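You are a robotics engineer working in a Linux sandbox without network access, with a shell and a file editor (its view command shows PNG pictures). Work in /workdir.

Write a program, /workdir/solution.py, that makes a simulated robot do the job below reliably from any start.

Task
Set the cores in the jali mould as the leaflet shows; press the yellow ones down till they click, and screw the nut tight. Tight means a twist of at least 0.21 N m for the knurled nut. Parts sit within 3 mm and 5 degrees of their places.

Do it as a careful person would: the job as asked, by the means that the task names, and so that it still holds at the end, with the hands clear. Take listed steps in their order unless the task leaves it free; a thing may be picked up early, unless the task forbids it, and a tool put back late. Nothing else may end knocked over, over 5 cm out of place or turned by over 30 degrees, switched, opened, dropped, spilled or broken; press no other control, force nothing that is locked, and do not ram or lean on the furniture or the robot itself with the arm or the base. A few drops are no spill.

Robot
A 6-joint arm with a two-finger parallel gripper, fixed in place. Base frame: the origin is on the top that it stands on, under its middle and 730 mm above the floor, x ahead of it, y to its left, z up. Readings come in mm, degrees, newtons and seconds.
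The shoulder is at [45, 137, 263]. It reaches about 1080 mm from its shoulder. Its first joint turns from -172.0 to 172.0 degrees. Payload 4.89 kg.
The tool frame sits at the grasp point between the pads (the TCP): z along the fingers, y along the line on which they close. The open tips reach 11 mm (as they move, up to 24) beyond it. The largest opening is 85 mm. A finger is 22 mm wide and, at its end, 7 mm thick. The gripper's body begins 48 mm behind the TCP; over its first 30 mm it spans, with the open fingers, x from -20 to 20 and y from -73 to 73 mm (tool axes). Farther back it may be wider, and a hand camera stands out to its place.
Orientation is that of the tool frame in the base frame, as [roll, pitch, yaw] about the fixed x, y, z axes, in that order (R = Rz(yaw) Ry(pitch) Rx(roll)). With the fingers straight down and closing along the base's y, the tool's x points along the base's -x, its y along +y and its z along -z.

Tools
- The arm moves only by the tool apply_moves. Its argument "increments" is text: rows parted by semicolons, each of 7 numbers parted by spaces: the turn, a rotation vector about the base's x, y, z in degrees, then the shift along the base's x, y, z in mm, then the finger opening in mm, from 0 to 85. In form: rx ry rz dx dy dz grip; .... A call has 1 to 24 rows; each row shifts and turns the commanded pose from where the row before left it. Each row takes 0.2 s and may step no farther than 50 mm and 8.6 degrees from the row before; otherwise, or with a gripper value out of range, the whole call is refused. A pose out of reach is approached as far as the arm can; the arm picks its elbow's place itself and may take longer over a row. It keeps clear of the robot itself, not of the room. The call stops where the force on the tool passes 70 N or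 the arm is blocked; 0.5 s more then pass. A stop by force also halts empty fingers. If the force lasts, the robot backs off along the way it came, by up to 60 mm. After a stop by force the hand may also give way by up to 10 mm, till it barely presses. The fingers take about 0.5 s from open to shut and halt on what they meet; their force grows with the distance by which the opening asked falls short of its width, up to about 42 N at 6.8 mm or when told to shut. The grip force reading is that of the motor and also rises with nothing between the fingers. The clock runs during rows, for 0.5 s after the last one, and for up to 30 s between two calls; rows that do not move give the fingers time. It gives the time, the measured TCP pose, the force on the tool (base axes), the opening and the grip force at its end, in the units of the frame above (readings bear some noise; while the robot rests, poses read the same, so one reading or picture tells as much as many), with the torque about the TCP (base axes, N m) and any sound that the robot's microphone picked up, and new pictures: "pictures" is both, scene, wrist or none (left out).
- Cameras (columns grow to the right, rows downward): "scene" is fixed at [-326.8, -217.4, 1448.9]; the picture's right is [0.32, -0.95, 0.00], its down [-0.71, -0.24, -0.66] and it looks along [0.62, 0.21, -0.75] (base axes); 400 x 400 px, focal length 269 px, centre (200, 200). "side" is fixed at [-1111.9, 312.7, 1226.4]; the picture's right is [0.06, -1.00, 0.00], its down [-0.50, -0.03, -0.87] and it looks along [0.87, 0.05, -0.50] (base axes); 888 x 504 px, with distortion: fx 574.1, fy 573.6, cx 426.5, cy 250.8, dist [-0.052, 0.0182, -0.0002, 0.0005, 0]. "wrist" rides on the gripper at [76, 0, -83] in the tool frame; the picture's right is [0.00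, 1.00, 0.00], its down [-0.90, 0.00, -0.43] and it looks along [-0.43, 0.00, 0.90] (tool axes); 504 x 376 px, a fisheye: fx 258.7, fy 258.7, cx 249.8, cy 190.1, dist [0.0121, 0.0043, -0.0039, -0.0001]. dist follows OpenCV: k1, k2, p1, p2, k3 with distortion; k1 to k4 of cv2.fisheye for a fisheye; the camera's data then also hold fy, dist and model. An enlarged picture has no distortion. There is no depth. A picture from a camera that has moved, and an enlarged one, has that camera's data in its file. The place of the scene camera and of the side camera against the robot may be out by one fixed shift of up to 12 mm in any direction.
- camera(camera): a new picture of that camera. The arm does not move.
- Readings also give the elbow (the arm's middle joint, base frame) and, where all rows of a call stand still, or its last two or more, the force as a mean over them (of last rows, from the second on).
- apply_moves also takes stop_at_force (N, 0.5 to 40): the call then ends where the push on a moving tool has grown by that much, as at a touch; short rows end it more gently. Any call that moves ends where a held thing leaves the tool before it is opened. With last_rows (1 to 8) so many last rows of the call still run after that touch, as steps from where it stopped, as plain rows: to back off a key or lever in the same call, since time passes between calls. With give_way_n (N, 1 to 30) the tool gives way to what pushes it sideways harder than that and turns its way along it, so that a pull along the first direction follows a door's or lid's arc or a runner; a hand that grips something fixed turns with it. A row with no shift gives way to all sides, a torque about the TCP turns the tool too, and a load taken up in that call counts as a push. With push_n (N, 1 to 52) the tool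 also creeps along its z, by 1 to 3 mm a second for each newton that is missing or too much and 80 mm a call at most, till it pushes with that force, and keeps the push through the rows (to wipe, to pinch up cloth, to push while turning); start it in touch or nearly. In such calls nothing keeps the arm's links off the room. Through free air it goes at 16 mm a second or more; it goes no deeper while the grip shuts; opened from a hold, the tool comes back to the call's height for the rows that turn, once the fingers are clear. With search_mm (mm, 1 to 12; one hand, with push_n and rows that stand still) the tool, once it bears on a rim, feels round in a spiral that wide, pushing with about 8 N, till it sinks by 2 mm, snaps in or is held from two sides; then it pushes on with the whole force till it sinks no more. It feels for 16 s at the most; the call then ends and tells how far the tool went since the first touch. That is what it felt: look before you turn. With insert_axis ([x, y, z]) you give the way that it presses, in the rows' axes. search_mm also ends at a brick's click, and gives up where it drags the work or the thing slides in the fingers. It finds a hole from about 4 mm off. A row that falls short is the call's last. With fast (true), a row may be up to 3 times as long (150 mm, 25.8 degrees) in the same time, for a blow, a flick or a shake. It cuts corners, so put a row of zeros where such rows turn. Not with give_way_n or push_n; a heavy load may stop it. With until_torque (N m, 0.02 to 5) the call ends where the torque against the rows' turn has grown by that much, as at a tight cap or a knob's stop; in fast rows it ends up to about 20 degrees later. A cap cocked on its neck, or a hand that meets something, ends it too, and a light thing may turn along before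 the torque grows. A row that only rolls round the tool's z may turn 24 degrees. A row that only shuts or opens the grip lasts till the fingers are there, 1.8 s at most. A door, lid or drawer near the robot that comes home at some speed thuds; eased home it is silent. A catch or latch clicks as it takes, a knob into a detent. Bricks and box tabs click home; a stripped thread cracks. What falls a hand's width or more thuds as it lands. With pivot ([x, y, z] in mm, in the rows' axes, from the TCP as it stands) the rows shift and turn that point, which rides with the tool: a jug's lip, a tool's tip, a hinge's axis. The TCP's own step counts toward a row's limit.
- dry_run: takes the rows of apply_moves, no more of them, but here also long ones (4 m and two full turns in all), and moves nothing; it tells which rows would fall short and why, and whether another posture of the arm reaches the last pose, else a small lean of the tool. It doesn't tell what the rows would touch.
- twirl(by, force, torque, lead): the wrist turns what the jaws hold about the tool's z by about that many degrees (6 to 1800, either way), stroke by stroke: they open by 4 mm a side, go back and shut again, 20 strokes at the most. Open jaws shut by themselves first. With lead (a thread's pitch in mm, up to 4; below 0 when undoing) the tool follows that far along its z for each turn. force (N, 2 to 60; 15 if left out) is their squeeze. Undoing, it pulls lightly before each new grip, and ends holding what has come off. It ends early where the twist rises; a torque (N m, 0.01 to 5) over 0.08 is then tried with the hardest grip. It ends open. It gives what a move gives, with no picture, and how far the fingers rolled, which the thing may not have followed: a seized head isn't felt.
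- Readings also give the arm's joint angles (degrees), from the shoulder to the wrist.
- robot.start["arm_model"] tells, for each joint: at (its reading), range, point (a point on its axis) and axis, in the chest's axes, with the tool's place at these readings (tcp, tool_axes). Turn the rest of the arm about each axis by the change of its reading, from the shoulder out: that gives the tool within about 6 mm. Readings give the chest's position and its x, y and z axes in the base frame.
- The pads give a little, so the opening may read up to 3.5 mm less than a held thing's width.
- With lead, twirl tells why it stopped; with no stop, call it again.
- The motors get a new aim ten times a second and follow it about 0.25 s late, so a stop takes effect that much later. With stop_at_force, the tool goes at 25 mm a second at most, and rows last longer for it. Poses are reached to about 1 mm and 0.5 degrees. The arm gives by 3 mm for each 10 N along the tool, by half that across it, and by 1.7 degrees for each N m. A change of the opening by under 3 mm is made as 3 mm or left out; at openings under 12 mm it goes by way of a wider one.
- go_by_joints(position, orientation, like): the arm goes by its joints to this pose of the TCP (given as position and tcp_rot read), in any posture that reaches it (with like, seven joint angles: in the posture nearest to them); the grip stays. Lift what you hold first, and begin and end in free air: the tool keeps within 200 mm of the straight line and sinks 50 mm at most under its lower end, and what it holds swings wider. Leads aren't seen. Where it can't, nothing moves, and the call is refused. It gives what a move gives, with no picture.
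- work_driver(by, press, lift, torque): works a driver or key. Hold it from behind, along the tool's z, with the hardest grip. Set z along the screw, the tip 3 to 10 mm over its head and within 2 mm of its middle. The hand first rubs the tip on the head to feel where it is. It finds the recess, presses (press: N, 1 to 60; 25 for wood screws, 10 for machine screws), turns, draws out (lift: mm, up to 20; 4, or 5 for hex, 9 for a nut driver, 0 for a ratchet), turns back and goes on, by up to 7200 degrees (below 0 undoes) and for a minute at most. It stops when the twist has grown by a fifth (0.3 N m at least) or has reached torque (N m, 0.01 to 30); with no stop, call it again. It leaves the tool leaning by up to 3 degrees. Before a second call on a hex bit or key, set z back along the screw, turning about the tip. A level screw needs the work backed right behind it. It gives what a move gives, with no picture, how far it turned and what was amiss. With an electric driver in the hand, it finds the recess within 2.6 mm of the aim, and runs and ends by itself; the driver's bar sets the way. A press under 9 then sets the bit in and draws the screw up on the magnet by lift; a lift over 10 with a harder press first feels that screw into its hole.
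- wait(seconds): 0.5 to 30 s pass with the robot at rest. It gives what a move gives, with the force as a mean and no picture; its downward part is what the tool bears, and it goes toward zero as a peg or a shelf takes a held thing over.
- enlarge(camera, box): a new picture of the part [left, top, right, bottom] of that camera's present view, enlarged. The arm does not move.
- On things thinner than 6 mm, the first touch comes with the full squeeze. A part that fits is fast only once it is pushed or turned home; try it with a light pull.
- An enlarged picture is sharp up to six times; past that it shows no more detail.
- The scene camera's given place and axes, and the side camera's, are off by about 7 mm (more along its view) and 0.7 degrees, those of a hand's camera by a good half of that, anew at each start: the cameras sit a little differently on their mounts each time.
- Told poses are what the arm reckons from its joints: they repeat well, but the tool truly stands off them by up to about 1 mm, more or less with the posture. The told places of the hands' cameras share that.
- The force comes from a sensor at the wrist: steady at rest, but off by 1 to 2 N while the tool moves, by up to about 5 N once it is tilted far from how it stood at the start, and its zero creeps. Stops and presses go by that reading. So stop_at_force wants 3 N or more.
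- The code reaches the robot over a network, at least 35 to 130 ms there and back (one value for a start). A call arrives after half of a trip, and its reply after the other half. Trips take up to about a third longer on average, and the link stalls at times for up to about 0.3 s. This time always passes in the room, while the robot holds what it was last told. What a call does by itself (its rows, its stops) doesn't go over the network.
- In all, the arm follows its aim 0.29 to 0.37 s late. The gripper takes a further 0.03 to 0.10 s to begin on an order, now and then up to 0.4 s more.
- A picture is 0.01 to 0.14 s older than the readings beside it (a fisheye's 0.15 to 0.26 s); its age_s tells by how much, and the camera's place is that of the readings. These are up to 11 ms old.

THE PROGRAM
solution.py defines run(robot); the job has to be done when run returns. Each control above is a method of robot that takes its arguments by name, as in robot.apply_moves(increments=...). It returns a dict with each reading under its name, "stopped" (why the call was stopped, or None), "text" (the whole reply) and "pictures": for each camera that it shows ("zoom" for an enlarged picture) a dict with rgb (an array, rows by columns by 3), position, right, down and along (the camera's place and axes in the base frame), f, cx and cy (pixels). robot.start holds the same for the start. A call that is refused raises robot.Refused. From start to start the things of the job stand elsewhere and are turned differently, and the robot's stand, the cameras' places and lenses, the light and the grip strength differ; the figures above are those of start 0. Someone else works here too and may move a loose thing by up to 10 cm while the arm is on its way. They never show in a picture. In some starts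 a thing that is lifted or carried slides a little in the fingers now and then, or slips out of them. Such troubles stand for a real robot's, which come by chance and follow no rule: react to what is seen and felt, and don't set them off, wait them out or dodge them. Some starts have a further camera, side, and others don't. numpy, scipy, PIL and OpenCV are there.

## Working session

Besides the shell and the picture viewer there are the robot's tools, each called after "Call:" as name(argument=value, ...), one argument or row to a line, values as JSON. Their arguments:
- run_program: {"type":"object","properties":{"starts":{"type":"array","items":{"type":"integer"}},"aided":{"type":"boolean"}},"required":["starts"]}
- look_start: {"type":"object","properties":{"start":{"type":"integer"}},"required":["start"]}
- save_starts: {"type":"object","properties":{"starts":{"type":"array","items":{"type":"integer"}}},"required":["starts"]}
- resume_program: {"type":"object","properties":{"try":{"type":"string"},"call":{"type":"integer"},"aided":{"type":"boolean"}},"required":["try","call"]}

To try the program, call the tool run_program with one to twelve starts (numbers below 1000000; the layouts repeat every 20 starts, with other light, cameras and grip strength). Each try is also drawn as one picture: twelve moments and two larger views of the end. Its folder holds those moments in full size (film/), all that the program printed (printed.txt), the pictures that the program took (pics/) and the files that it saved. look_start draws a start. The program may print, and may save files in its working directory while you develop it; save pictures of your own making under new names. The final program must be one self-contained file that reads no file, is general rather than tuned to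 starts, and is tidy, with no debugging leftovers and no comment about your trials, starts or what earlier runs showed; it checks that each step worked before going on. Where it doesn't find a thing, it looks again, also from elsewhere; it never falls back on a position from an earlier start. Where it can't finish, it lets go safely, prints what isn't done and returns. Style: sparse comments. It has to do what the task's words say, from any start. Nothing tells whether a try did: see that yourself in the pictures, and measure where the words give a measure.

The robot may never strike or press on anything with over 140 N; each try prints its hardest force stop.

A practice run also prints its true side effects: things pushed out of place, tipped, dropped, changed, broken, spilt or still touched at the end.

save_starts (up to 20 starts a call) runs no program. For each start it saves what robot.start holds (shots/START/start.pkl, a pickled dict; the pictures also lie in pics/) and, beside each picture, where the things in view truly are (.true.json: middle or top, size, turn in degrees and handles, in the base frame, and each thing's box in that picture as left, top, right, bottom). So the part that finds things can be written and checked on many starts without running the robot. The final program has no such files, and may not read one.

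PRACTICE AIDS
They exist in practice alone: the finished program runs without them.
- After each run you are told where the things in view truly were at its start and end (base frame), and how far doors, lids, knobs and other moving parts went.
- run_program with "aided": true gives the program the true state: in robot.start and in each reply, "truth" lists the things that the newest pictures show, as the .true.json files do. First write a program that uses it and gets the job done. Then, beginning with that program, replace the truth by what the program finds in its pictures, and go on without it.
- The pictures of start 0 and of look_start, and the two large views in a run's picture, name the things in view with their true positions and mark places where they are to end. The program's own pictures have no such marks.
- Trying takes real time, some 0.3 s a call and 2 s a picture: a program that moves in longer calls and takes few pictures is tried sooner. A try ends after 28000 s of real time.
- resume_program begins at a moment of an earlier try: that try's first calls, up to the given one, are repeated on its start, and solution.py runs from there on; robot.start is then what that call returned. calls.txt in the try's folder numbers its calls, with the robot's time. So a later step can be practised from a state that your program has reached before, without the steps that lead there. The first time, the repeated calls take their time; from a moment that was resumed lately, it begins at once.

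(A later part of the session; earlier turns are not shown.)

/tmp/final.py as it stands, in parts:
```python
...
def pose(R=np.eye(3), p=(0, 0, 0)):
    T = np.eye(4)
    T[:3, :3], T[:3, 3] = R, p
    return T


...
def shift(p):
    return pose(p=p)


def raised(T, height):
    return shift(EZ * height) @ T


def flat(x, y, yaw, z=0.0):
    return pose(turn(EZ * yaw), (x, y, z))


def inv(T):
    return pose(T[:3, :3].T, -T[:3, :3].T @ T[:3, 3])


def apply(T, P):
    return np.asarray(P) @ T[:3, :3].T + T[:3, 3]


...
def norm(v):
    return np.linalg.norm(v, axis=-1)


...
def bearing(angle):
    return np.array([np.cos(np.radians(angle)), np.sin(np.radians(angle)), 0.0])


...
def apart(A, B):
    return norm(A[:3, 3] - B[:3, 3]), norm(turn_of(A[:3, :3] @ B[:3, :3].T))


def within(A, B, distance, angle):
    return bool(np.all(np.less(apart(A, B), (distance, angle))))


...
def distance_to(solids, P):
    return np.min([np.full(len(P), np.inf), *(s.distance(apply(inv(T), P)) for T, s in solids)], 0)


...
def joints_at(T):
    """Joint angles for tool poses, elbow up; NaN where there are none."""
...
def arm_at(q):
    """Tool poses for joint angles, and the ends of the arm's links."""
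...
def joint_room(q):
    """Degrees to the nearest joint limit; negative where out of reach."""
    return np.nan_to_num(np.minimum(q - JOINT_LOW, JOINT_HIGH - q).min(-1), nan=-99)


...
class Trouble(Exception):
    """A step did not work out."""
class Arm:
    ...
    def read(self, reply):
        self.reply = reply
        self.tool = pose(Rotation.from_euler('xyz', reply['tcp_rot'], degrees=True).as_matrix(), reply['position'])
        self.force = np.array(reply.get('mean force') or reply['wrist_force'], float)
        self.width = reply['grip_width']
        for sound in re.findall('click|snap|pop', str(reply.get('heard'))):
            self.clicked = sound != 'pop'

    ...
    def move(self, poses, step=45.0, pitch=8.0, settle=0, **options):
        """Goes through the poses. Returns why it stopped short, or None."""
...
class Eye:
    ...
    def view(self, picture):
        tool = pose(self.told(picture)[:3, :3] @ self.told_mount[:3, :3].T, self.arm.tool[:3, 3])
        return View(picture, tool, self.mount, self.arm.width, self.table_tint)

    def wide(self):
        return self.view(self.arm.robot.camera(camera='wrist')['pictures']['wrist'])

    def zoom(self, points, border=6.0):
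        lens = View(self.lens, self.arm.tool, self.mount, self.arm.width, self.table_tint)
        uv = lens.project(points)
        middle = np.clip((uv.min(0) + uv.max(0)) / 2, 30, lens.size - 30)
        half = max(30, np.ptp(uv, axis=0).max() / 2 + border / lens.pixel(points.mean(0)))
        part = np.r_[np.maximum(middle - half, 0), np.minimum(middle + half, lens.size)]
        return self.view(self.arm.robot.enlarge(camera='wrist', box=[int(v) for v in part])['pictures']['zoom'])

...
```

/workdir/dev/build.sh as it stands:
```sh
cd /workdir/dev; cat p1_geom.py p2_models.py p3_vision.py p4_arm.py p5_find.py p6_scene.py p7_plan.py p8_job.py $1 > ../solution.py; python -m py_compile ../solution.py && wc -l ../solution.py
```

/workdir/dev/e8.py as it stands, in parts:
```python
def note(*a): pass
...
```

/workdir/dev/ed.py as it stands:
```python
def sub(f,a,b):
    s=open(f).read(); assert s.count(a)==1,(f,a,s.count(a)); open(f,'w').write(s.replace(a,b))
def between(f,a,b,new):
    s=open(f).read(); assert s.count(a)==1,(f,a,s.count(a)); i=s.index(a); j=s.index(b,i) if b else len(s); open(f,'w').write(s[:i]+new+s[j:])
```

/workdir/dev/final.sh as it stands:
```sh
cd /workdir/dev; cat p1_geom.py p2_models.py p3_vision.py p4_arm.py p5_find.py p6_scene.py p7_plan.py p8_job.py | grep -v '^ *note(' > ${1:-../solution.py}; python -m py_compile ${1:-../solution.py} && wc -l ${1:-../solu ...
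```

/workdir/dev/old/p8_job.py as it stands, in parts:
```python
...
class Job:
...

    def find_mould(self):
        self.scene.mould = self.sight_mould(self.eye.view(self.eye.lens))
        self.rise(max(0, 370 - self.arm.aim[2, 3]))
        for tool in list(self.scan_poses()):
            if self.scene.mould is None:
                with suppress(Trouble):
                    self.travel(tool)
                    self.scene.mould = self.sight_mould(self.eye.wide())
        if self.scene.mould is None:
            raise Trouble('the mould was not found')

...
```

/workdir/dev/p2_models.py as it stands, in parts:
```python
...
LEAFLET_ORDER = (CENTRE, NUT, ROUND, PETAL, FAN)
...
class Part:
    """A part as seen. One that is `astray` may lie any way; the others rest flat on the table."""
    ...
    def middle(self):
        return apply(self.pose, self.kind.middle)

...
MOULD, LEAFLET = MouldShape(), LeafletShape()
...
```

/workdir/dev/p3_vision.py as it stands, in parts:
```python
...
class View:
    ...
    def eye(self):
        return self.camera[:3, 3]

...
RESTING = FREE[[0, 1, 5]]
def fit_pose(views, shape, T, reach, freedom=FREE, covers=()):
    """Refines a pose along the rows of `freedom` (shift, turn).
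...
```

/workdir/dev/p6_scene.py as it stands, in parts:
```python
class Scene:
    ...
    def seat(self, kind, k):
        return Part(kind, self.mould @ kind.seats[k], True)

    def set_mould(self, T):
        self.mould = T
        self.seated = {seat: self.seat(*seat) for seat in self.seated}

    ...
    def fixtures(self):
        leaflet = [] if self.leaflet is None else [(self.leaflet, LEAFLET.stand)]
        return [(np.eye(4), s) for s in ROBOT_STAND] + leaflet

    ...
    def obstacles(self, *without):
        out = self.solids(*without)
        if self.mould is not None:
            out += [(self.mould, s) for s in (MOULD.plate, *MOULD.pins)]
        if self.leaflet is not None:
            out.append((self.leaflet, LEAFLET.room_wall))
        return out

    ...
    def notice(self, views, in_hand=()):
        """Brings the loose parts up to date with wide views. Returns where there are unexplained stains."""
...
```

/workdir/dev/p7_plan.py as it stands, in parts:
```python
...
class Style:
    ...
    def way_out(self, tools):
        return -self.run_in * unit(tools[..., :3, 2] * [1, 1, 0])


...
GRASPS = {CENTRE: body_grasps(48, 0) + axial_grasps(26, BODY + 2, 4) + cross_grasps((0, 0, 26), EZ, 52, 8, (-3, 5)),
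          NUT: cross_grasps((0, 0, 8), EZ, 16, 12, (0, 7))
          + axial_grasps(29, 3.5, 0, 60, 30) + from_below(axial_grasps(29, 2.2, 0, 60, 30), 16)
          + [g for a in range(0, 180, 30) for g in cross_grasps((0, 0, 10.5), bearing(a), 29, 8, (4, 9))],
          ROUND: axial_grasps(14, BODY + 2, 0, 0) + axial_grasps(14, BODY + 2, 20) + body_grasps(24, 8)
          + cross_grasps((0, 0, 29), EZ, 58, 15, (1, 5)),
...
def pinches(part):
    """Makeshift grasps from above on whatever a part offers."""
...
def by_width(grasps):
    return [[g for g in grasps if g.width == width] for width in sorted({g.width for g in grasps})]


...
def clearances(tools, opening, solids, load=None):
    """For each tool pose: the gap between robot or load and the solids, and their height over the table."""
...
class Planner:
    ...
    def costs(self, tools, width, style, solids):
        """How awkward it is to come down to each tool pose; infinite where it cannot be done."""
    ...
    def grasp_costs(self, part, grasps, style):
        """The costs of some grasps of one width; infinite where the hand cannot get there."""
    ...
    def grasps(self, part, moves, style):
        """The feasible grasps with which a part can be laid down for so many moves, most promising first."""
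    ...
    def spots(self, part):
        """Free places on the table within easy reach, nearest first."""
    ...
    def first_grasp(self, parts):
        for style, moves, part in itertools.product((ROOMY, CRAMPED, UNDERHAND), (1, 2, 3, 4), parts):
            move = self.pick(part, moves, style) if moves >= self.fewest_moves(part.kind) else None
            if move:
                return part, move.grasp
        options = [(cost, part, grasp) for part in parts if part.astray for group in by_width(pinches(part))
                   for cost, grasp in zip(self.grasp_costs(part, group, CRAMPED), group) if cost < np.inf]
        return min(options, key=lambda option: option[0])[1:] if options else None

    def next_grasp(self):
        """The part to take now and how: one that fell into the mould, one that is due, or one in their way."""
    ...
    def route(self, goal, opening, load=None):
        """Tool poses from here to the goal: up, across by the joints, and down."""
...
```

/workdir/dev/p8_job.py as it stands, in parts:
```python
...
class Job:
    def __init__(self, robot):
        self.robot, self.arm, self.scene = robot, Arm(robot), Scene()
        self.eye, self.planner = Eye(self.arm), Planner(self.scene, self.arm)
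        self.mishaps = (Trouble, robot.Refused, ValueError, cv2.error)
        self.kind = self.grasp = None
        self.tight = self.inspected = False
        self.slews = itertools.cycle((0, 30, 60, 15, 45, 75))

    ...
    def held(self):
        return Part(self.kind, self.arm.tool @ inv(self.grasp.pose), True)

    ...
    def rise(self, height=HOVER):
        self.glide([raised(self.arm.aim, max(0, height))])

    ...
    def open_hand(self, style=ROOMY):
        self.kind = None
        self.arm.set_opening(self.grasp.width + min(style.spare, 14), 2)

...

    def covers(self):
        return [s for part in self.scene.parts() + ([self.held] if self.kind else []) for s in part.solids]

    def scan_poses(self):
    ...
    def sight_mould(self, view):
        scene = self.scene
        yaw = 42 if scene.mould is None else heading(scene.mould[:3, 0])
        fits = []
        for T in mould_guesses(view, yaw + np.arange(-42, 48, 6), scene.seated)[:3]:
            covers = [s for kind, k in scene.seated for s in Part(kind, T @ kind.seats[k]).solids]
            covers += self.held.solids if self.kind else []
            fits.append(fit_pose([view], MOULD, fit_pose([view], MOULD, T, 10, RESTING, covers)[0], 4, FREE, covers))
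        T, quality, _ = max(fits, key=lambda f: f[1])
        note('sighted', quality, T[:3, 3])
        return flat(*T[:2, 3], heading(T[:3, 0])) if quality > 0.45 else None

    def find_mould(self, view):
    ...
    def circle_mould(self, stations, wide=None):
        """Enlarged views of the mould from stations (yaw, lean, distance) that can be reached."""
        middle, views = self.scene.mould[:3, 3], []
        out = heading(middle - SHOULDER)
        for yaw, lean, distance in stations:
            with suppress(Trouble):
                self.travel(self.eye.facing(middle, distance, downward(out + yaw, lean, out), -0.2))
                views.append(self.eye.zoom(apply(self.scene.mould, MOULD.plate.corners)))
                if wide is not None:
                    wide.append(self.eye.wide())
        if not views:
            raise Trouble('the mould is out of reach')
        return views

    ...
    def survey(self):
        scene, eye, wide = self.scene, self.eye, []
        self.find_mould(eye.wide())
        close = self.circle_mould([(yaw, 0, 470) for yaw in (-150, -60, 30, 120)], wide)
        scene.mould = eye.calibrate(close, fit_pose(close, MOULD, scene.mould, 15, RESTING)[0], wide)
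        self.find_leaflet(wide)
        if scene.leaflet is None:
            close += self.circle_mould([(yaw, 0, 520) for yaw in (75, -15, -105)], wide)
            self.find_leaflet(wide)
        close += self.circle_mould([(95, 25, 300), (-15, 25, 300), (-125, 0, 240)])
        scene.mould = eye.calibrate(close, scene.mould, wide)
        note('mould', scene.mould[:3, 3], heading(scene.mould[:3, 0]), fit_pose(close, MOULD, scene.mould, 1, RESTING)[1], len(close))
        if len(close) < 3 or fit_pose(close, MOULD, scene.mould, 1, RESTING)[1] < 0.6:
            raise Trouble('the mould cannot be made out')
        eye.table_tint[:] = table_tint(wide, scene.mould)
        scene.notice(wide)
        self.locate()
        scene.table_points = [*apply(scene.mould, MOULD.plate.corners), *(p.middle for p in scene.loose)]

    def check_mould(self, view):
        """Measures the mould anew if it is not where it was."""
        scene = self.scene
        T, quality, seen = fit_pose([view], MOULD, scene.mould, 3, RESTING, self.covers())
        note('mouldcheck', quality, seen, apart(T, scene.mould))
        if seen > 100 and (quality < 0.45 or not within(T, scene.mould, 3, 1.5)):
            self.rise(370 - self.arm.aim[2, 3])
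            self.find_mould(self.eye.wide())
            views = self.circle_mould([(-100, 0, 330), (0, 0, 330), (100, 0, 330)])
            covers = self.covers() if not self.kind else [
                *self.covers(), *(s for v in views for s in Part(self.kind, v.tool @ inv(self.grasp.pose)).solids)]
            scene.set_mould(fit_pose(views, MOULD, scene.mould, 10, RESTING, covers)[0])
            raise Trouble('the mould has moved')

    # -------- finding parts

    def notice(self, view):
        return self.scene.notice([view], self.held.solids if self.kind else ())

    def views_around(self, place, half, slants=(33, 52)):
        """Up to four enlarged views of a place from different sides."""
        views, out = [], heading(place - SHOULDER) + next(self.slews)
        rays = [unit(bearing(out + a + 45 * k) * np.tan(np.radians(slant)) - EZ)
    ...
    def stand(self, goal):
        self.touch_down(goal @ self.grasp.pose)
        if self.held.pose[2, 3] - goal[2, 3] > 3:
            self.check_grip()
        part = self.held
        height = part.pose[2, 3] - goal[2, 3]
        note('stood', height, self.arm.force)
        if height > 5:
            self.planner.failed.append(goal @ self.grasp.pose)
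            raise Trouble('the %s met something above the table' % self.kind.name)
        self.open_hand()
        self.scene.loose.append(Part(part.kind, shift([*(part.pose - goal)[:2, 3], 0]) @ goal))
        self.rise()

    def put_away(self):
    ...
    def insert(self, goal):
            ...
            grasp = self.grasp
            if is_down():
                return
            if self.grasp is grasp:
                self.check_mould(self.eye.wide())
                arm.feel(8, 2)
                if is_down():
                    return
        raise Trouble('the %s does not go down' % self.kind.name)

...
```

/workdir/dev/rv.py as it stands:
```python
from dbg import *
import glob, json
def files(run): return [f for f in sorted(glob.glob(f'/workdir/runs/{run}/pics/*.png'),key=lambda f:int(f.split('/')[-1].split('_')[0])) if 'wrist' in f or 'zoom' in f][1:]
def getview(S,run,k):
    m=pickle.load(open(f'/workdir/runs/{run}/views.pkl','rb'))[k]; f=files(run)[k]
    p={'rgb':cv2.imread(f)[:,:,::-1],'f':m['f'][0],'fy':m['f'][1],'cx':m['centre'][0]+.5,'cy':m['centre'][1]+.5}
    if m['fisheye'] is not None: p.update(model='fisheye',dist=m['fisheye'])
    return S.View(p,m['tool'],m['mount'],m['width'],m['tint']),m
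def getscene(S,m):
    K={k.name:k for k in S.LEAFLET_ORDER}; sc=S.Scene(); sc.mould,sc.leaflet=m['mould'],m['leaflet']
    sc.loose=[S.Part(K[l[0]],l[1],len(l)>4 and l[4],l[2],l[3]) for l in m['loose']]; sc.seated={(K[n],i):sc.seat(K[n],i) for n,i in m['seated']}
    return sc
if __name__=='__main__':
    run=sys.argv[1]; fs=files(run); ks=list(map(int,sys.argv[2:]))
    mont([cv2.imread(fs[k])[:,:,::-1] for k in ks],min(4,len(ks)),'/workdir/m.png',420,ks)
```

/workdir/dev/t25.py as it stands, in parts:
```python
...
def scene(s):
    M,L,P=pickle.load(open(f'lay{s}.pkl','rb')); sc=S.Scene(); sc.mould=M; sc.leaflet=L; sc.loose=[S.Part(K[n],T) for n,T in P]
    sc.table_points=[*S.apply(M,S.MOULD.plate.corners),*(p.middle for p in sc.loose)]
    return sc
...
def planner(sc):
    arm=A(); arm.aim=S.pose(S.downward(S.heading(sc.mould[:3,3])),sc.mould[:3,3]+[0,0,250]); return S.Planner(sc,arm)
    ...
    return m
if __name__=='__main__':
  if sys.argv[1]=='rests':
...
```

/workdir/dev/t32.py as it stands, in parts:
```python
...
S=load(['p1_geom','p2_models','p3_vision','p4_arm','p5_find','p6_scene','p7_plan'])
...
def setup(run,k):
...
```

View /workdir/runs/024_start54/film.png

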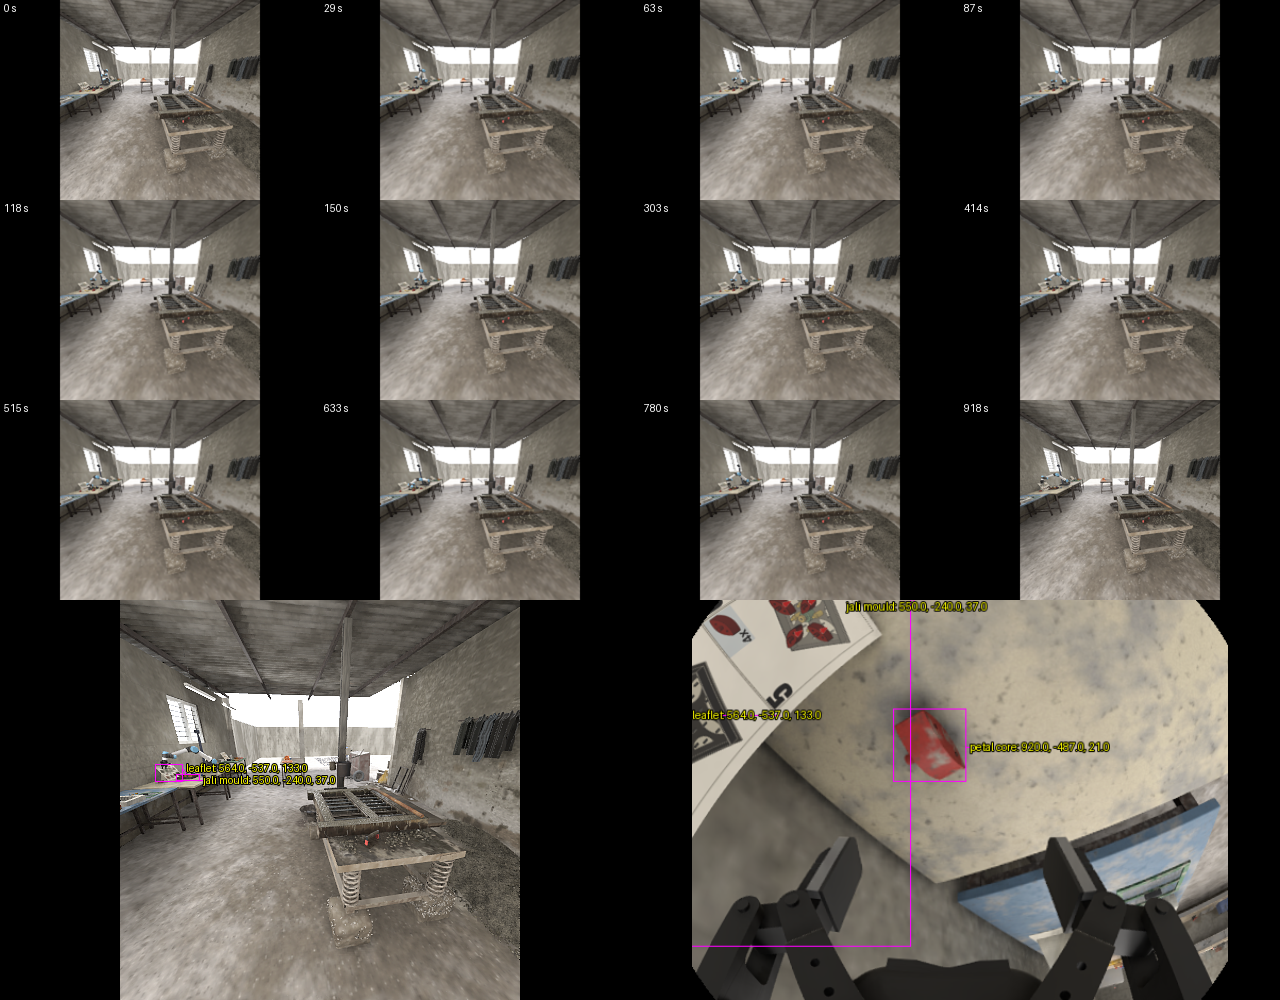

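```bash
cd /workdir/dev && grep -B8 -A3 "mould has moved" ../runs/024_start50/notes.txt | cut -c1-150; grep -B6 -A3 "cannot go" ../runs/024_start53/notes.txt | cut -c1-150; cat > t37.py <<'EOF'
from t32 import *
v,m=getview(S,'024_start54',141)
m,sc,pl=setup('024_start54',141)
print(sc.notice([v])); p=[p for p in sc.loose if p.kind is S.PETAL][0]; print(p.pose,p.astray,p.middle, sc.leaflet)
for style in (S.ROOMY,S.CRAMPED,S.UNDERHAND):
  for group in S.by_width(S.GRASPS[p.kind]):
    c=pl.grasp_costs(p,group,style); tools=p.pose@np.array([g.pose for g in group])
    print(style,group[0].width,np.isfinite(c).sum(),(S.joint_room(S.joints_at(tools))>0).sum(),np.isfinite(pl.costs(tools,group[0].width,style,[])).sum(),np.isfinite(pl.costs(tools,group[0].width,style,sc.obstacles(p))).sum())
  print([len(pl.grasps(p,mv,style)) for mv in (1,2,3,4)], len(pl.spots(p)))
EOF
python t37.py
```

```text
 860.9 v167 examined fan core [ 320.06 -259.47   23.2 ] ([ 320.07 -259.73   23.2 ] 0.90) 14 16 False
 866.6 v168 there 0.87 (0.86 1.00) 0.51
 868.1 v168 gripped 13.60 14 [ 0.03  0.33 -0.08] [-1.94  0.68  1.37]
 868.1 v169 shut 0.93 [-0.99  0.64  0.  ] [ 0.    0.   -0.25]
 873.8 v170 grip fan core 0.88 False [-0.    0.09 -0.28] [ 0.15  0.15 -0.06]
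 873.8 v171 mouldcheck 0.53 239.25 (3.08 0.00)
 877.8 v172 sighted 0.05 [ 906.84 -887.62   -1.5 ]
 884.1 v173 sighted 1.00 [ 599.52 -340.42   -4.25]
 897.6 v176 TROUBLE Trouble('the mould has moved') [ 607.8 -327.5  229.5] 13.60
 907.0 v177 grip fan core 0.90 False [ 0.    0.18 -0.32] [ 0.12  0.11 -0.13]
 907.0 v178 mouldcheck 0.54 247.03 (3.14 0.11)
 911.0 v179 sighted 0.01 [ 905.55 -888.4    -1.01]
 917.4 v180 sighted 0.68 [ 597.65 -336.81   16.43]
 931.0 v183 TROUBLE Trouble('the mould has moved') [ 605.8 -324.3  230. ] 13.60
 940.4 v184 grip fan core 0.90 False [ 0.    0.17 -0.45] [ 0.17  0.17 -0.15]
 940.4 v185 mouldcheck 0.53 248.71 (2.88 0.19)
 944.9 v186 grip fan core 0.87 False [-0.    0.13 -0.35] [ 0.09  0.09 -0.21]
 900.2 v166 there 0.96 (0.95 0.96) 0.91
 900.2 v166 examined fan core [ 487.22 -545.2    23.3 ] ([ 487.22 -545.2    23.3 ] 0.83) 40 16 False
 906.1 v167 there 0.97 (1.00 0.89) 0.88
 907.7 v167 gripped 40.00 40 [ 0.   -0.29  0.15] [-0.73  1.27 -1.54]
 907.7 v168 shut 0.83 [0. 0. 0.] [0. 0. 0.]
 915.0 v169 grip fan core 0.98 True [-2.1  -1.19  2.48] [ -0.93  -1.92 -15.63]
 915.0 v170 TROUBLE Trouble('the fan core cannot go where it was meant to') [ 331.6 -406.7  101.1] 40.30
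 920.5 v171 grip fan core 0.98 False [-0.12 -0.08  0.05] [ 0.01  0.   -0.16]
 928.2 v172 stood 2.93 [-0.52  0.81 -0.66]
 937.2 v174 examined fan core [ 361.91 -400.05   16.  ] ([ 361.95 -400.12   16.  ] 0.92) 14 16 False
[]
[[   1.      0.     -0.    921.36]
 [  -0.      0.     -1.   -459.39]
 [   0.      1.      0.     21.  ]
 [   0.      0.      0.      1.  ]] False [ 921.27 -482.59   21.  ] [[  -1.     -0.05    0.    567.97]
 [   0.05   -1.      0.   -441.03]
 [   0.      0.      1.      0.  ]
 [   0.      0.      0.      1.  ]]
Style(spare=16, gap=2, lean=66, run_in=0.0) 14 0 24 8 0
Style(spare=16, gap=2, lean=66, run_in=0.0) 40 0 36 20 0
Style(spare=16, gap=2, lean=66, run_in=0.0) 42 0 0 0 0
[0, 0, 0, 0] 10
Style(spare=7, gap=0.3, lean=66, run_in=0.0) 14 0 24 14 0
Style(spare=7, gap=0.3, lean=66, run_in=0.0) 40 0 36 20 0
Style(spare=7, gap=0.3, lean=66, run_in=0.0) 42 0 0 0 0
[0, 0, 0, 0] 10
Style(spare=9, gap=0.5, lean=80, run_in=80) 14 0 24 14 0
Style(spare=9, gap=0.5, lean=80, run_in=80) 40 0 36 20 0
Style(spare=9, gap=0.5, lean=80, run_in=80) 42 0 0 0 0
[0, 0, 0, 0] 10
```

```bash
cd /workdir/dev && cat >> t37.py <<'EOF'
group=S.by_width(S.GRASPS[p.kind])[1]; tools=p.pose@np.array([g.pose for g in group]); ok=np.isfinite(pl.costs(tools,40,S.CRAMPED,[]))
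print(S.joints_at(tools[ok]).round(0)[:20])
for n,o in (('stand',(sc.leaflet,S.LEAFLET.stand)),('wall',(sc.leaflet,S.LEAFLET.room_wall))):
    print(n,S.clearances(tools[ok],47,[o])[0].round(0))
q=S.joints_at(tools[ok])[0]
for l in S.arm_at(q)[1]: print(l[0].round(),l[1].round(),l[2],S.apply(S.inv(sc.leaflet),l[1]).round())
EOF
python t37.py | tail -32; python rv.py 024_start50 170 171 172 177; ls ../shots 2>/dev/null | head -30
```

```text
Style(spare=9, gap=0.5, lean=80, run_in=80) 40 0 36 20 0
Style(spare=9, gap=0.5, lean=80, run_in=80) 42 0 0 0 0
[0, 0, 0, 0] 10
[[-40.  79.  25. 115.  80. 141.]
 [-40.  80.  24. 115.  80. 141.]
 [-40.  79.  25. 115.  80. -39.]
 [-40.  80.  24. 115.  80. -39.]
 [-43.  72.  46. 141.  70. 141.]
 [-43.  73.  45. 141.  70. 141.]
 [-43.  72.  46. 141.  70. -39.]
 [-43.  73.  45. 141.  70. -39.]
 [-46.  73.  55. 163.  60. 144.]
 [-46.  74.  54. 163.  60. 144.]
 [-46.  73.  55. 163.  60. -36.]
 [-46.  74.  54. 163.  60. -36.]
 [-41.  82.  26. 131.  71. 143.]
 [-41.  83.  23. 130.  71. 143.]
 [-41.  82.  26. 131.  71. -37.]
 [-41.  83.  23. 130.  71. -37.]
 [-43.  80.  40. 156.  61. 147.]
 [-43.  81.  37. 155.  61. 147.]
 [-43.  80.  40. 156.  61. -33.]
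 [-43.  81.  37. 155.  61. -33.]]
stand [-19. -22. -19. -22. -44. -47. -44. -47. -77. -80. -77. -80. -45. -48. -45. -48. -81. -83. -81. -83.]
wall [10. 10. 10. 10. 10. 10. 10. 10. 10. 10. 10. 10. 10. 10. 10. 10. 10. 10. 10. 10.]
[150. 105. 263.] [ 467. -165.  346.] 62 [ 115. -270.  346.]
[ 467. -165.  346.] [ 377. -270.  346.] 64 [ 199. -161.  346.]
[ 377. -270.  346.] [ 667. -517.  252.] 46 [-102.   71.  252.]
[ 692. -539.  243.] [ 654. -533.  252.] 58 [-90.  87. 252.]
[ 667. -517.  252.] [ 754. -415.  252.] 52 [-184.  -35.  252.]
[ 735. -400.  247.] [ 828. -479.  272.] 52 [-262.   25.  272.]
[ 823. -479.  291.] [ 844. -479.  214.] 48 [-277.   25.  214.]
0
1
10
11
12
13
14
15
16
17
18
19
2
3
4
5
6
7
8
9
```

View /workdir/m.png

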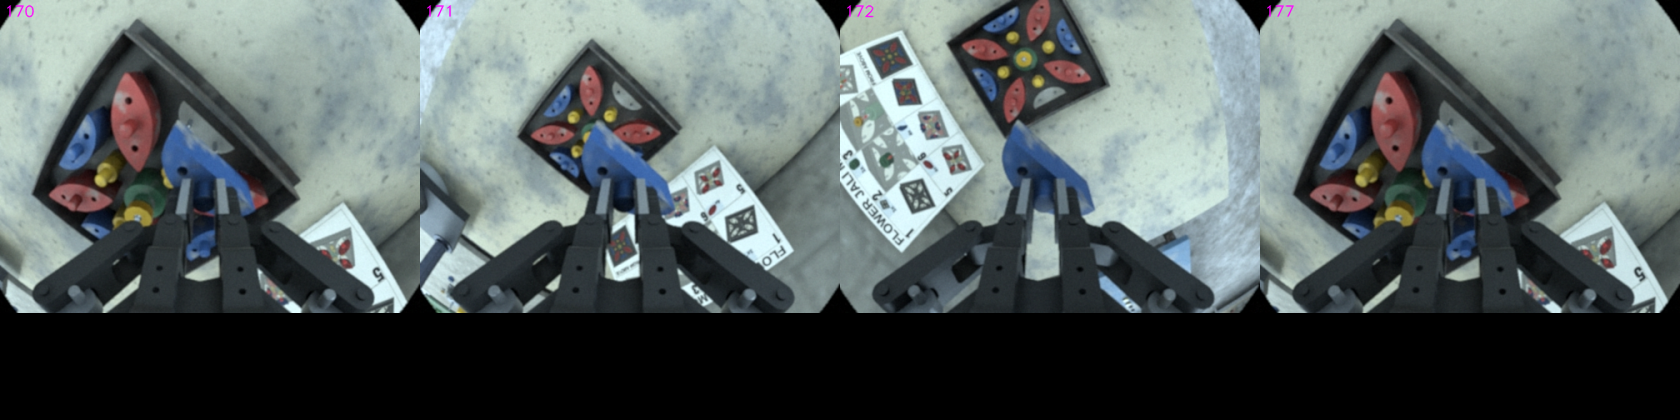

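```bash
cd /workdir/dev && cat ../runs/02[1-4]*/notes.txt | grep mouldcheck | python -c "
import sys,re,numpy as np
A=np.array([[float(x) for x in re.findall(r'[-\d.]+',l.split('mouldcheck')[1])] for l in sys.stdin])
for lo,hi in ((0,100),(100,300),(300,500),(500,800),(800,3000)):
    B=A[(A[:,1]>=lo)&(A[:,1]<hi)]
    if len(B): print(lo,hi,len(B),'q',np.percentile(B[:,0],[0,5,50]),'d',np.percentile(B[:,2],[50,95,100]),'a',np.percentile(B[:,3],[50,95,100]))
"
cat > t38.py <<'EOF'
import t25, sys, time, numpy as np, pickle
from collections import Counter
S,K=t25.S,t25.K
def case(n):
    rng=np.random.default_rng(n); lay=n%20; sc=t25.scene(lay)
    while True:
        p=sc.loose[rng.integers(len(sc.loose))]
        if S.norm((p.middle-S.SHOULDER)[:2])>780 or S.norm((p.middle-S.SHOULDER)[:2])<350 or S.distance_to(sc.fixtures(),p.middle[None])[0]<120: break
    for k in S.LEAFLET_ORDER[:S.LEAFLET_ORDER.index(p.kind)]:
        for i in range(len(k.seats)): sc.seated[k,i]=sc.seat(k,i)
        sc.loose=[q for q in sc.loose if q.kind is not k]
    sc.loose=[q for q in sc.loose if q.kind is not p.kind]
    slip=n//20%2==0
    for _ in range(100):
        d=S.bearing(rng.uniform(0,360))*(rng.uniform(0,50) if slip else rng.uniform(50,100))
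        R=p.kind.rests[rng.integers(len(p.kind.rests))] if slip else S.shift(-p.pose[:3,3]*[1,1,0])@p.pose
        T=S.flat(0,0,rng.uniform(0,360) if slip else rng.uniform(-30,30))@R
        q=S.Part(p.kind,S.shift((p.middle+d-S.apply(T,p.kind.middle))*[1,1,0])@T)
        if S.distance_to(sc.obstacles(),S.apply(q.pose,q.kind.skin)).min()>3: break
    sc.loose.append(q); return sc,q,slip,lay
if __name__=='__main__':
    tot=Counter(); bad=[]
    for n in eval(sys.argv[1]):
        sc,p,slip,lay=case(n); pl=t25.planner(sc)
        try:
            q,g=pl.next_grasp(); r='pinch' if g.makeshift else 'ok'
            G=q.pose@g.pose; pl.route(S.shift(g.style.way_out(G))@S.raised(G,70),g.opening)
        except S.Trouble as e:
            r='FAIL'; bad.append(n); print(n,'lay',lay,'slip' if slip else 'move',p.kind.name,p.middle.round(),p.pose[:3,2].round(1),'reach',S.norm((p.middle-S.SHOULDER)[:2]).round(),'leaf',S.apply(S.inv(sc.leaflet),p.middle)[:2].round(),e,flush=True)
        tot['slip' if slip else 'move',r]+=1
    print(sorted(tot.items()),bad)
EOF
python - <<'EOF'
from ed import *
sub('p7_plan.py',"for part in parts if part.astray for group in by_width(pinches(part))","for part in parts for group in by_width(pinches(part))")
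EOF
export OMP_NUM_THREADS=1; (timeout 550 python t38.py "range(0,400)" > /tmp/a.txt 2>&1 & timeout 550 python t38.py "range(400,800)" > /tmp/b.txt 2>&1; wait); cat /tmp/a.txt /tmp/b.txt
```

```text
100 300 27 q [0.53  0.533 0.75 ] d [1.18 3.02 3.14] a [0.14  0.472 0.51 ]
300 500 68 q [0.6  0.69 0.84] d [0.96   2.3145 2.81  ] a [0.04   0.4055 0.54  ]
500 800 57 q [0.72  0.778 0.92 ] d [0.99  1.862 2.57 ] a [0.02  0.122 0.47 ]
800 3000 290 q [0.86 0.91 0.95] d [0.685 1.782 2.9  ] a [0.02   0.0955 0.41  ]
[(('move', 'ok'), 200), (('slip', 'ok'), 197), (('slip', 'pinch'), 3)] []
417 lay 17 slip fan core [ 138. -155.   16.] [-0.6 -0.8  0. ] reach 174.0 leaf [ 263. -378.] no fan core can be taken
550 lay 10 move yellow core [ 981. -642.   12.] [-1.  -0.2  0. ] reach 1123.0 leaf [-422.   72.] no yellow core can be taken
674 lay 14 move petal core [ 943. -544.   23.] [0. 0. 1.] reach 1037.0 leaf [-380.   85.] no petal core can be taken
[(('move', 'FAIL'), 2), (('move', 'ok'), 197), (('move', 'pinch'), 1), (('slip', 'FAIL'), 1), (('slip', 'ok'), 195), (('slip', 'pinch'), 4)] [417, 550, 674]
```

```bash
cd /workdir/dev && cat > /tmp/e.py <<'EOF'
from ed import *
f='p8_job.py'
s=open(f).read(); a=s.index('    def check_mould(self, view):'); b=s.index('    # -------- finding parts')
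s=s[:a]+'''    def check_mould(self, view):
        scene = self.scene
        T, quality, seen = fit_pose([view], MOULD, scene.mould, 3, RESTING, self.covers())
        note('mouldcheck', quality, seen, apart(T, scene.mould))
        if seen > 100 and (quality < 0.4 or not within(T, scene.mould, 4.5, 1.5)) and not self.remeasured:
            self.remeasure_mould()
            raise Trouble('the mould seemed to have moved')

    def remeasure_mould(self):
        scene, before = self.scene, self.scene.mould
        self.rise(370 - self.arm.aim[2, 3])
        self.find_mould(self.eye.wide())
        views = self.circle_mould([(-100, 0, 330), (0, 0, 330), (100, 0, 330)])
        in_hand = [s for v in views for s in Part(self.kind, v.tool @ inv(self.grasp.pose)).solids]
        T, quality, _ = fit_pose(views, MOULD, scene.mould, 10, RESTING, self.covers() + in_hand)
        note('remeasured', quality, apart(T, before))
        scene.set_mould(T if quality > 0.5 and not within(T, before, 2, 0.7) else before)
        self.remeasured = True

'''+s[b:]
open(f,'w').write(s)
sub(f,"self.tight = self.inspected = False","self.tight = self.inspected = self.remeasured = False")
sub(f,'''        self.open_hand()
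        part = self.scene.seated[kind, move.seat] = self.scene.seat(kind, move.seat)
''','''        self.open_hand()
        self.remeasured = False
        part = self.scene.seated[kind, move.seat] = self.scene.seat(kind, move.seat)
''')
sub(f,'''        raise Trouble('the %s does not go down' % self.kind.name)''','''        self.remeasure_mould()
        raise Trouble('the %s does not go down' % self.kind.name)''')
EOF
PYTHONPATH=. python /tmp/e.py; python t37.py >/dev/null; cat >> t37.py <<'EOF'
q,g=pl.next_grasp(); T=q.pose@g.pose; print(g.width,g.makeshift,T,S.joints_at(T))
EOF
python t37.py | tail -4; grep -n "def find_mould" -A14 p8_job.py; grep -n "gripped 13.60\|slipped" ../runs/024_start54/notes.txt | tail -3; tail -110 ../runs/024_start54/calls.txt | head -22
```

```text
40 True [[  -0.97    0.19    0.18  889.66]
 [   0.15    0.97   -0.18 -475.41]
 [  -0.21   -0.15   -0.97   52.18]
 [   0.      0.      0.      1.  ]] [-37.37  75.82  30.01 120.69  91.97 -27.62]
85:    def find_mould(self, view):
86-        mould = self.sight_mould(view)
87-        self.rise(370 - self.arm.aim[2, 3])
88-        for tool in self.scan_poses():
89-            if mould is None:
90-                with suppress(Trouble):
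91-                    self.travel(tool)
92-                    mould = self.sight_mould(self.eye.wide())
93-        if mould is None:
94-            raise Trouble('the mould was not found')
95-        self.scene.set_mould(mould)
96-
97-    def circle_mould(self, stations, wide=None):
98-        """Enlarged views of the mould from stations (yaw, lean, distance) that can be reached."""
99-        middle, views = self.scene.mould[:3, 3], []
149: 771.5 v128 TROUBLE Trouble('the petal core slipped out') [ 785.6 -236.2  136.1] 0.00
161: 819.9 v140 gripped 13.60 14 [0.15 0.13 0.1 ] [-0.73 -0.98  2.98]
164: 822.1 v141 TROUBLE Trouble('the petal core slipped out') [ 944.5 -458.2  138.9] 0.00
380 761.9 s apply_moves
381 762.0 s camera
382 762.3 s enlarge
383 763.6 s apply_moves
384 767.1 s apply_moves
385 768.1 s apply_moves
386 768.3 s enlarge
387 769.8 s apply_moves
388 769.9 s enlarge
389 771.5 s apply_moves
390 773.0 s apply_moves
391 774.6 s apply_moves
392 776.9 s apply_moves
393 777.0 s camera
394 779.6 s apply_moves
395 779.8 s camera
396 780.0 s enlarge
397 781.3 s apply_moves
398 784.8 s apply_moves
399 785.8 s apply_moves
400 786.0 s enlarge
401 787.7 s apply_moves
```

```bash
cd /workdir/dev && cat > /tmp/e.py <<'EOF'
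from ed import *
f='p8_job.py'
sub(f,'''            raise Trouble('the mould was not found')
        self.scene.set_mould(mould)
''','''            raise Trouble('the mould was not found')
        return mould
''')
sub(f,'''    def find_mould(self, view):
        mould = self.sight_mould(view)
        self.rise(370 - self.arm.aim[2, 3])
''','''    def find_mould(self):
        self.rise(370 - self.arm.aim[2, 3])
        mould = self.sight_mould(self.eye.wide())
''')
sub(f,'''    def circle_mould(self, stations, wide=None):''','''    def circle_mould(self, mould, stations, wide=None):''')
sub(f,"middle, views = self.scene.mould[:3, 3], []","middle, views = mould[:3, 3], []")
sub(f,"views.append(self.eye.zoom(apply(self.scene.mould, MOULD.plate.corners)))","views.append(self.eye.zoom(apply(mould, MOULD.plate.corners)))")
sub(f,'''        self.find_mould(eye.wide())
        close = self.circle_mould([(yaw''','''        scene.mould = self.find_mould()
        close = self.circle_mould(scene.mould, [(yaw''')
sub(f,"close += self.circle_mould([(yaw, 0, 520)","close += self.circle_mould(scene.mould, [(yaw, 0, 520)")
sub(f,"close += self.circle_mould([(95, 25","close += self.circle_mould(scene.mould, [(95, 25")
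s=open(f).read(); a=s.index('    def remeasure_mould(self):'); b=s.index('    # -------- finding parts')
s=s[:a]+'''    def remeasure_mould(self):
        scene = self.scene
        T = raised(self.find_mould(), scene.mould[2, 3])
        views = self.circle_mould(T, [(-100, 0, 330), (0, 0, 330), (100, 0, 330)])
        T, quality, _ = fit_pose(views, MOULD, T, 10, RESTING, self.covers(T, views))
        note('remeasured', quality, apart(T, scene.mould))
        if quality > 0.5 and not within(T, scene.mould, 2, 0.7):
            scene.set_mould(T)
        self.remeasured = True

'''+s[b:]
open(f,'w').write(s)
sub(f,'''    def covers(self):
        return [s for part in self.scene.parts() + ([self.held] if self.kind else []) for s in part.solids]
''','''    def covers(self, mould, views):
        """What may hide the marks on the floor of a mould at this pose."""
        parts = self.scene.loose + [Part(kind, mould @ kind.seats[k]) for kind, k in self.scene.seated]
        parts += [Part(self.kind, view.tool @ inv(self.grasp.pose)) for view in views if self.kind]
        return [s for part in parts for s in part.solids]
''')
sub(f,'''            covers = [s for kind, k in scene.seated for s in Part(kind, T @ kind.seats[k]).solids]
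            covers += self.held.solids if self.kind else []
''','''            covers = self.covers(T, [view])
''')
sub(f,"scene.mould, 3, RESTING, self.covers())","scene.mould, 3, RESTING, self.covers(scene.mould, [view]))")
EOF
PYTHONPATH=. python /tmp/e.py; sed -n 60,160p p8_job.py; grep -h sighted ../runs/02[34]*/notes.txt | cut -c1-60 | head -40
```

```text
        self.arm.set_opening(self.grasp.width + min(style.spare, 14), 2)

    # -------- finding the mould

    def covers(self, mould, views):
        """What may hide the marks on the floor of a mould at this pose."""
        parts = self.scene.loose + [Part(kind, mould @ kind.seats[k]) for kind, k in self.scene.seated]
        parts += [Part(self.kind, view.tool @ inv(self.grasp.pose)) for view in views if self.kind]
        return [s for part in parts for s in part.solids]

    def scan_poses(self):
        here = raised(self.arm.aim, max(0, 400 - self.arm.aim[2, 3]))
        out = heading(here[:3, 3] - SHOULDER)
        return ([pose(downward(out + yaw), here[:3, 3]) for yaw in (0, 110, -110)]
                + [pose(downward(out + a), SHOULDER + 400 * bearing(out + a) + EZ * 170) for a in (-50, 50, -100, 100)])

    def sight_mould(self, view):
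        scene = self.scene
        yaw = 42 if scene.mould is None else heading(scene.mould[:3, 0])
        fits = []
        for T in mould_guesses(view, yaw + np.arange(-42, 48, 6), scene.seated)[:3]:
            covers = self.covers(T, [view])
            fits.append(fit_pose([view], MOULD, fit_pose([view], MOULD, T, 10, RESTING, covers)[0], 4, FREE, covers))
        T, quality, _ = max(fits, key=lambda f: f[1])
        note('sighted', quality, T[:3, 3])
        return flat(*T[:2, 3], heading(T[:3, 0])) if quality > 0.45 else None

    def find_mould(self):
        self.rise(370 - self.arm.aim[2, 3])
        mould = self.sight_mould(self.eye.wide())
        for tool in self.scan_poses():
            if mould is None:
                with suppress(Trouble):
                    self.travel(tool)
                    mould = self.sight_mould(self.eye.wide())
        if mould is None:
            raise Trouble('the mould was not found')
        return mould

    def circle_mould(self, mould, stations, wide=None):
        """Enlarged views of the mould from stations (yaw, lean, distance) that can be reached."""
        middle, views = mould[:3, 3], []
        out = heading(middle - SHOULDER)
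        for yaw, lean, distance in stations:
            with suppress(Trouble):
                self.travel(self.eye.facing(middle, distance, downward(out + yaw, lean, out), -0.2))
                views.append(self.eye.zoom(apply(mould, MOULD.plate.corners)))
                if wide is not None:
                    wide.append(self.eye.wide())
        if not views:
            raise Trouble('the mould is out of reach')
        return views

    def find_leaflet(self, views):
        fits = [fit_pose(views, LEAFLET, T, 30, RESTING) for T in leaflet_guesses(views, self.scene.mould)[:5]]
        T, quality, seen = max(fits, key=lambda f: f[1])
        note('leaflet', quality, seen, T[:3, 3])
        if quality > 0.7 and seen > 200:
            self.scene.leaflet = T

    def survey(self):
        scene, eye, wide = self.scene, self.eye, []
        scene.mould = self.find_mould()
        close = self.circle_mould(scene.mould, [(yaw, 0, 470) for yaw in (-150, -60, 30, 120)], wide)
        scene.mould = eye.calibrate(close, fit_pose(close, MOULD, scene.mould, 15, RESTING)[0], wide)
        self.find_leaflet(wide)
        if scene.leaflet is None:
            close += self.circle_mould(scene.mould, [(yaw, 0, 520) for yaw in (75, -15, -105)], wide)
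            self.find_leaflet(wide)
        close += self.circle_mould(scene.mould, [(95, 25, 300), (-15, 25, 300), (-125, 0, 240)])
        scene.mould = eye.calibrate(close, scene.mould, wide)
        note('mould', scene.mould[:3, 3], heading(scene.mould[:3, 0]), fit_pose(close, MOULD, scene.mould, 1, RESTING)[1], len(close))
        if len(close) < 3 or fit_pose(close, MOULD, scene.mould, 1, RESTING)[1] < 0.6:
            raise Trouble('the mould cannot be made out')
        eye.table_tint[:] = table_tint(wide, scene.mould)
        scene.notice(wide)
        self.locate()
        scene.table_points = [*apply(scene.mould, MOULD.plate.corners), *(p.middle for p in scene.loose)]

    def check_mould(self, view):
        scene = self.scene
        T, quality, seen = fit_pose([view], MOULD, scene.mould, 3, RESTING, self.covers(scene.mould, [view]))
        note('mouldcheck', quality, seen, apart(T, scene.mould))
        if seen > 100 and (quality < 0.4 or not within(T, scene.mould, 4.5, 1.5)) and not self.remeasured:
            self.remeasure_mould()
            raise Trouble('the mould seemed to have moved')

    def remeasure_mould(self):
        scene = self.scene
        T = raised(self.find_mould(), scene.mould[2, 3])
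        views = self.circle_mould(T, [(-100, 0, 330), (0, 0, 330), (100, 0, 330)])
        T, quality, _ = fit_pose(views, MOULD, T, 10, RESTING, self.covers(T, views))
        note('remeasured', quality, apart(T, scene.mould))
        if quality > 0.5 and not within(T, scene.mould, 2, 0.7):
            scene.set_mould(T)
        self.remeasured = True

    # -------- finding parts

    def notice(self, view):
        return self.scene.notice([view], self.held.solids if self.kind else ())
   0.0 v1 sighted 0.99 [ 503.34 -337.32   -1.51]
   0.0 v1 sighted 0.99 [ 502.19 -287.71   -6.64]
   0.0 v1 sighted 0.98 [ 503.53 -285.99   -0.76]
   0.0 v1 sighted 0.98 [ 506.43 -341.01   -7.05]
   0.0 v1 sighted 0.97 [ 547.38 -343.58    1.18]
   0.0 v1 sighted 0.96 [ 556.39 -336.99   -6.49]
   0.0 v1 sighted 0.91 [ 500.41 -338.91    1.9 ]
   0.0 v1 sighted 0.98 [ 494.07 -289.45    2.82]
   0.0 v1 sighted 0.97 [ 499.13 -336.38   -0.6 ]
   0.0 v1 sighted 0.98 [ 498.31 -339.86   -0.28]
   0.0 v1 sighted 0.98 [ 549.17 -347.18    2.52]
   0.0 v1 sighted 1.00 [ 554.89 -345.33    0.44]
   0.0 v1 sighted 0.99 [ 500.83 -282.52   -1.84]
   0.0 v1 sighted 0.96 [ 606.29 -344.46  -10.78]
 877.8 v172 sighted 0.05 [ 906.84 -887.62   -1.5 ]
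 884.1 v173 sighted 1.00 [ 599.52 -340.42   -4.25]
 911.0 v179 sighted 0.01 [ 905.55 -888.4    -1.01]
 917.4 v180 sighted 0.68 [ 597.65 -336.81   16.43]
   0.0 v1 sighted 0.98 [ 259.15 -451.22   -0.32]
   0.0 v1 sighted 0.98 [560.29 147.61  -4.48]
   0.0 v1 sighted 0.96 [ 600.07 -339.26   -5.08]
   0.0 v1 sighted 0.97 [ 548.7  -244.59   -3.61]
```

```bash
cd /workdir/dev && cat > d_shift.py <<'EOF'


# ---- practice only: spoil the believed pose of the mould
_take, _done = Job.take, set()
def _t(self):
    n, sc = len(self.scene.seated), self.scene
    rng = np.random.default_rng(n + int(np.asarray(self.robot.start['pictures']['wrist']['rgb']).sum()))
    if n in (0, 3, 8, 13) and n not in _done:
        _done.add(n)
        d = bearing(rng.uniform(0, 360)) * rng.choice([4, 8, 30, 60]); yaw = rng.uniform(-1, 1) * norm(d) / 4
        sc.set_mould(shift(d) @ sc.mould @ flat(0, 0, yaw)); note('SHIFTED', d, yaw)
    return _take(self)
Job.take = _t
EOF
sh build.sh "d_log.py d_shift.py"
```

```text
2103 ../solution.py
```

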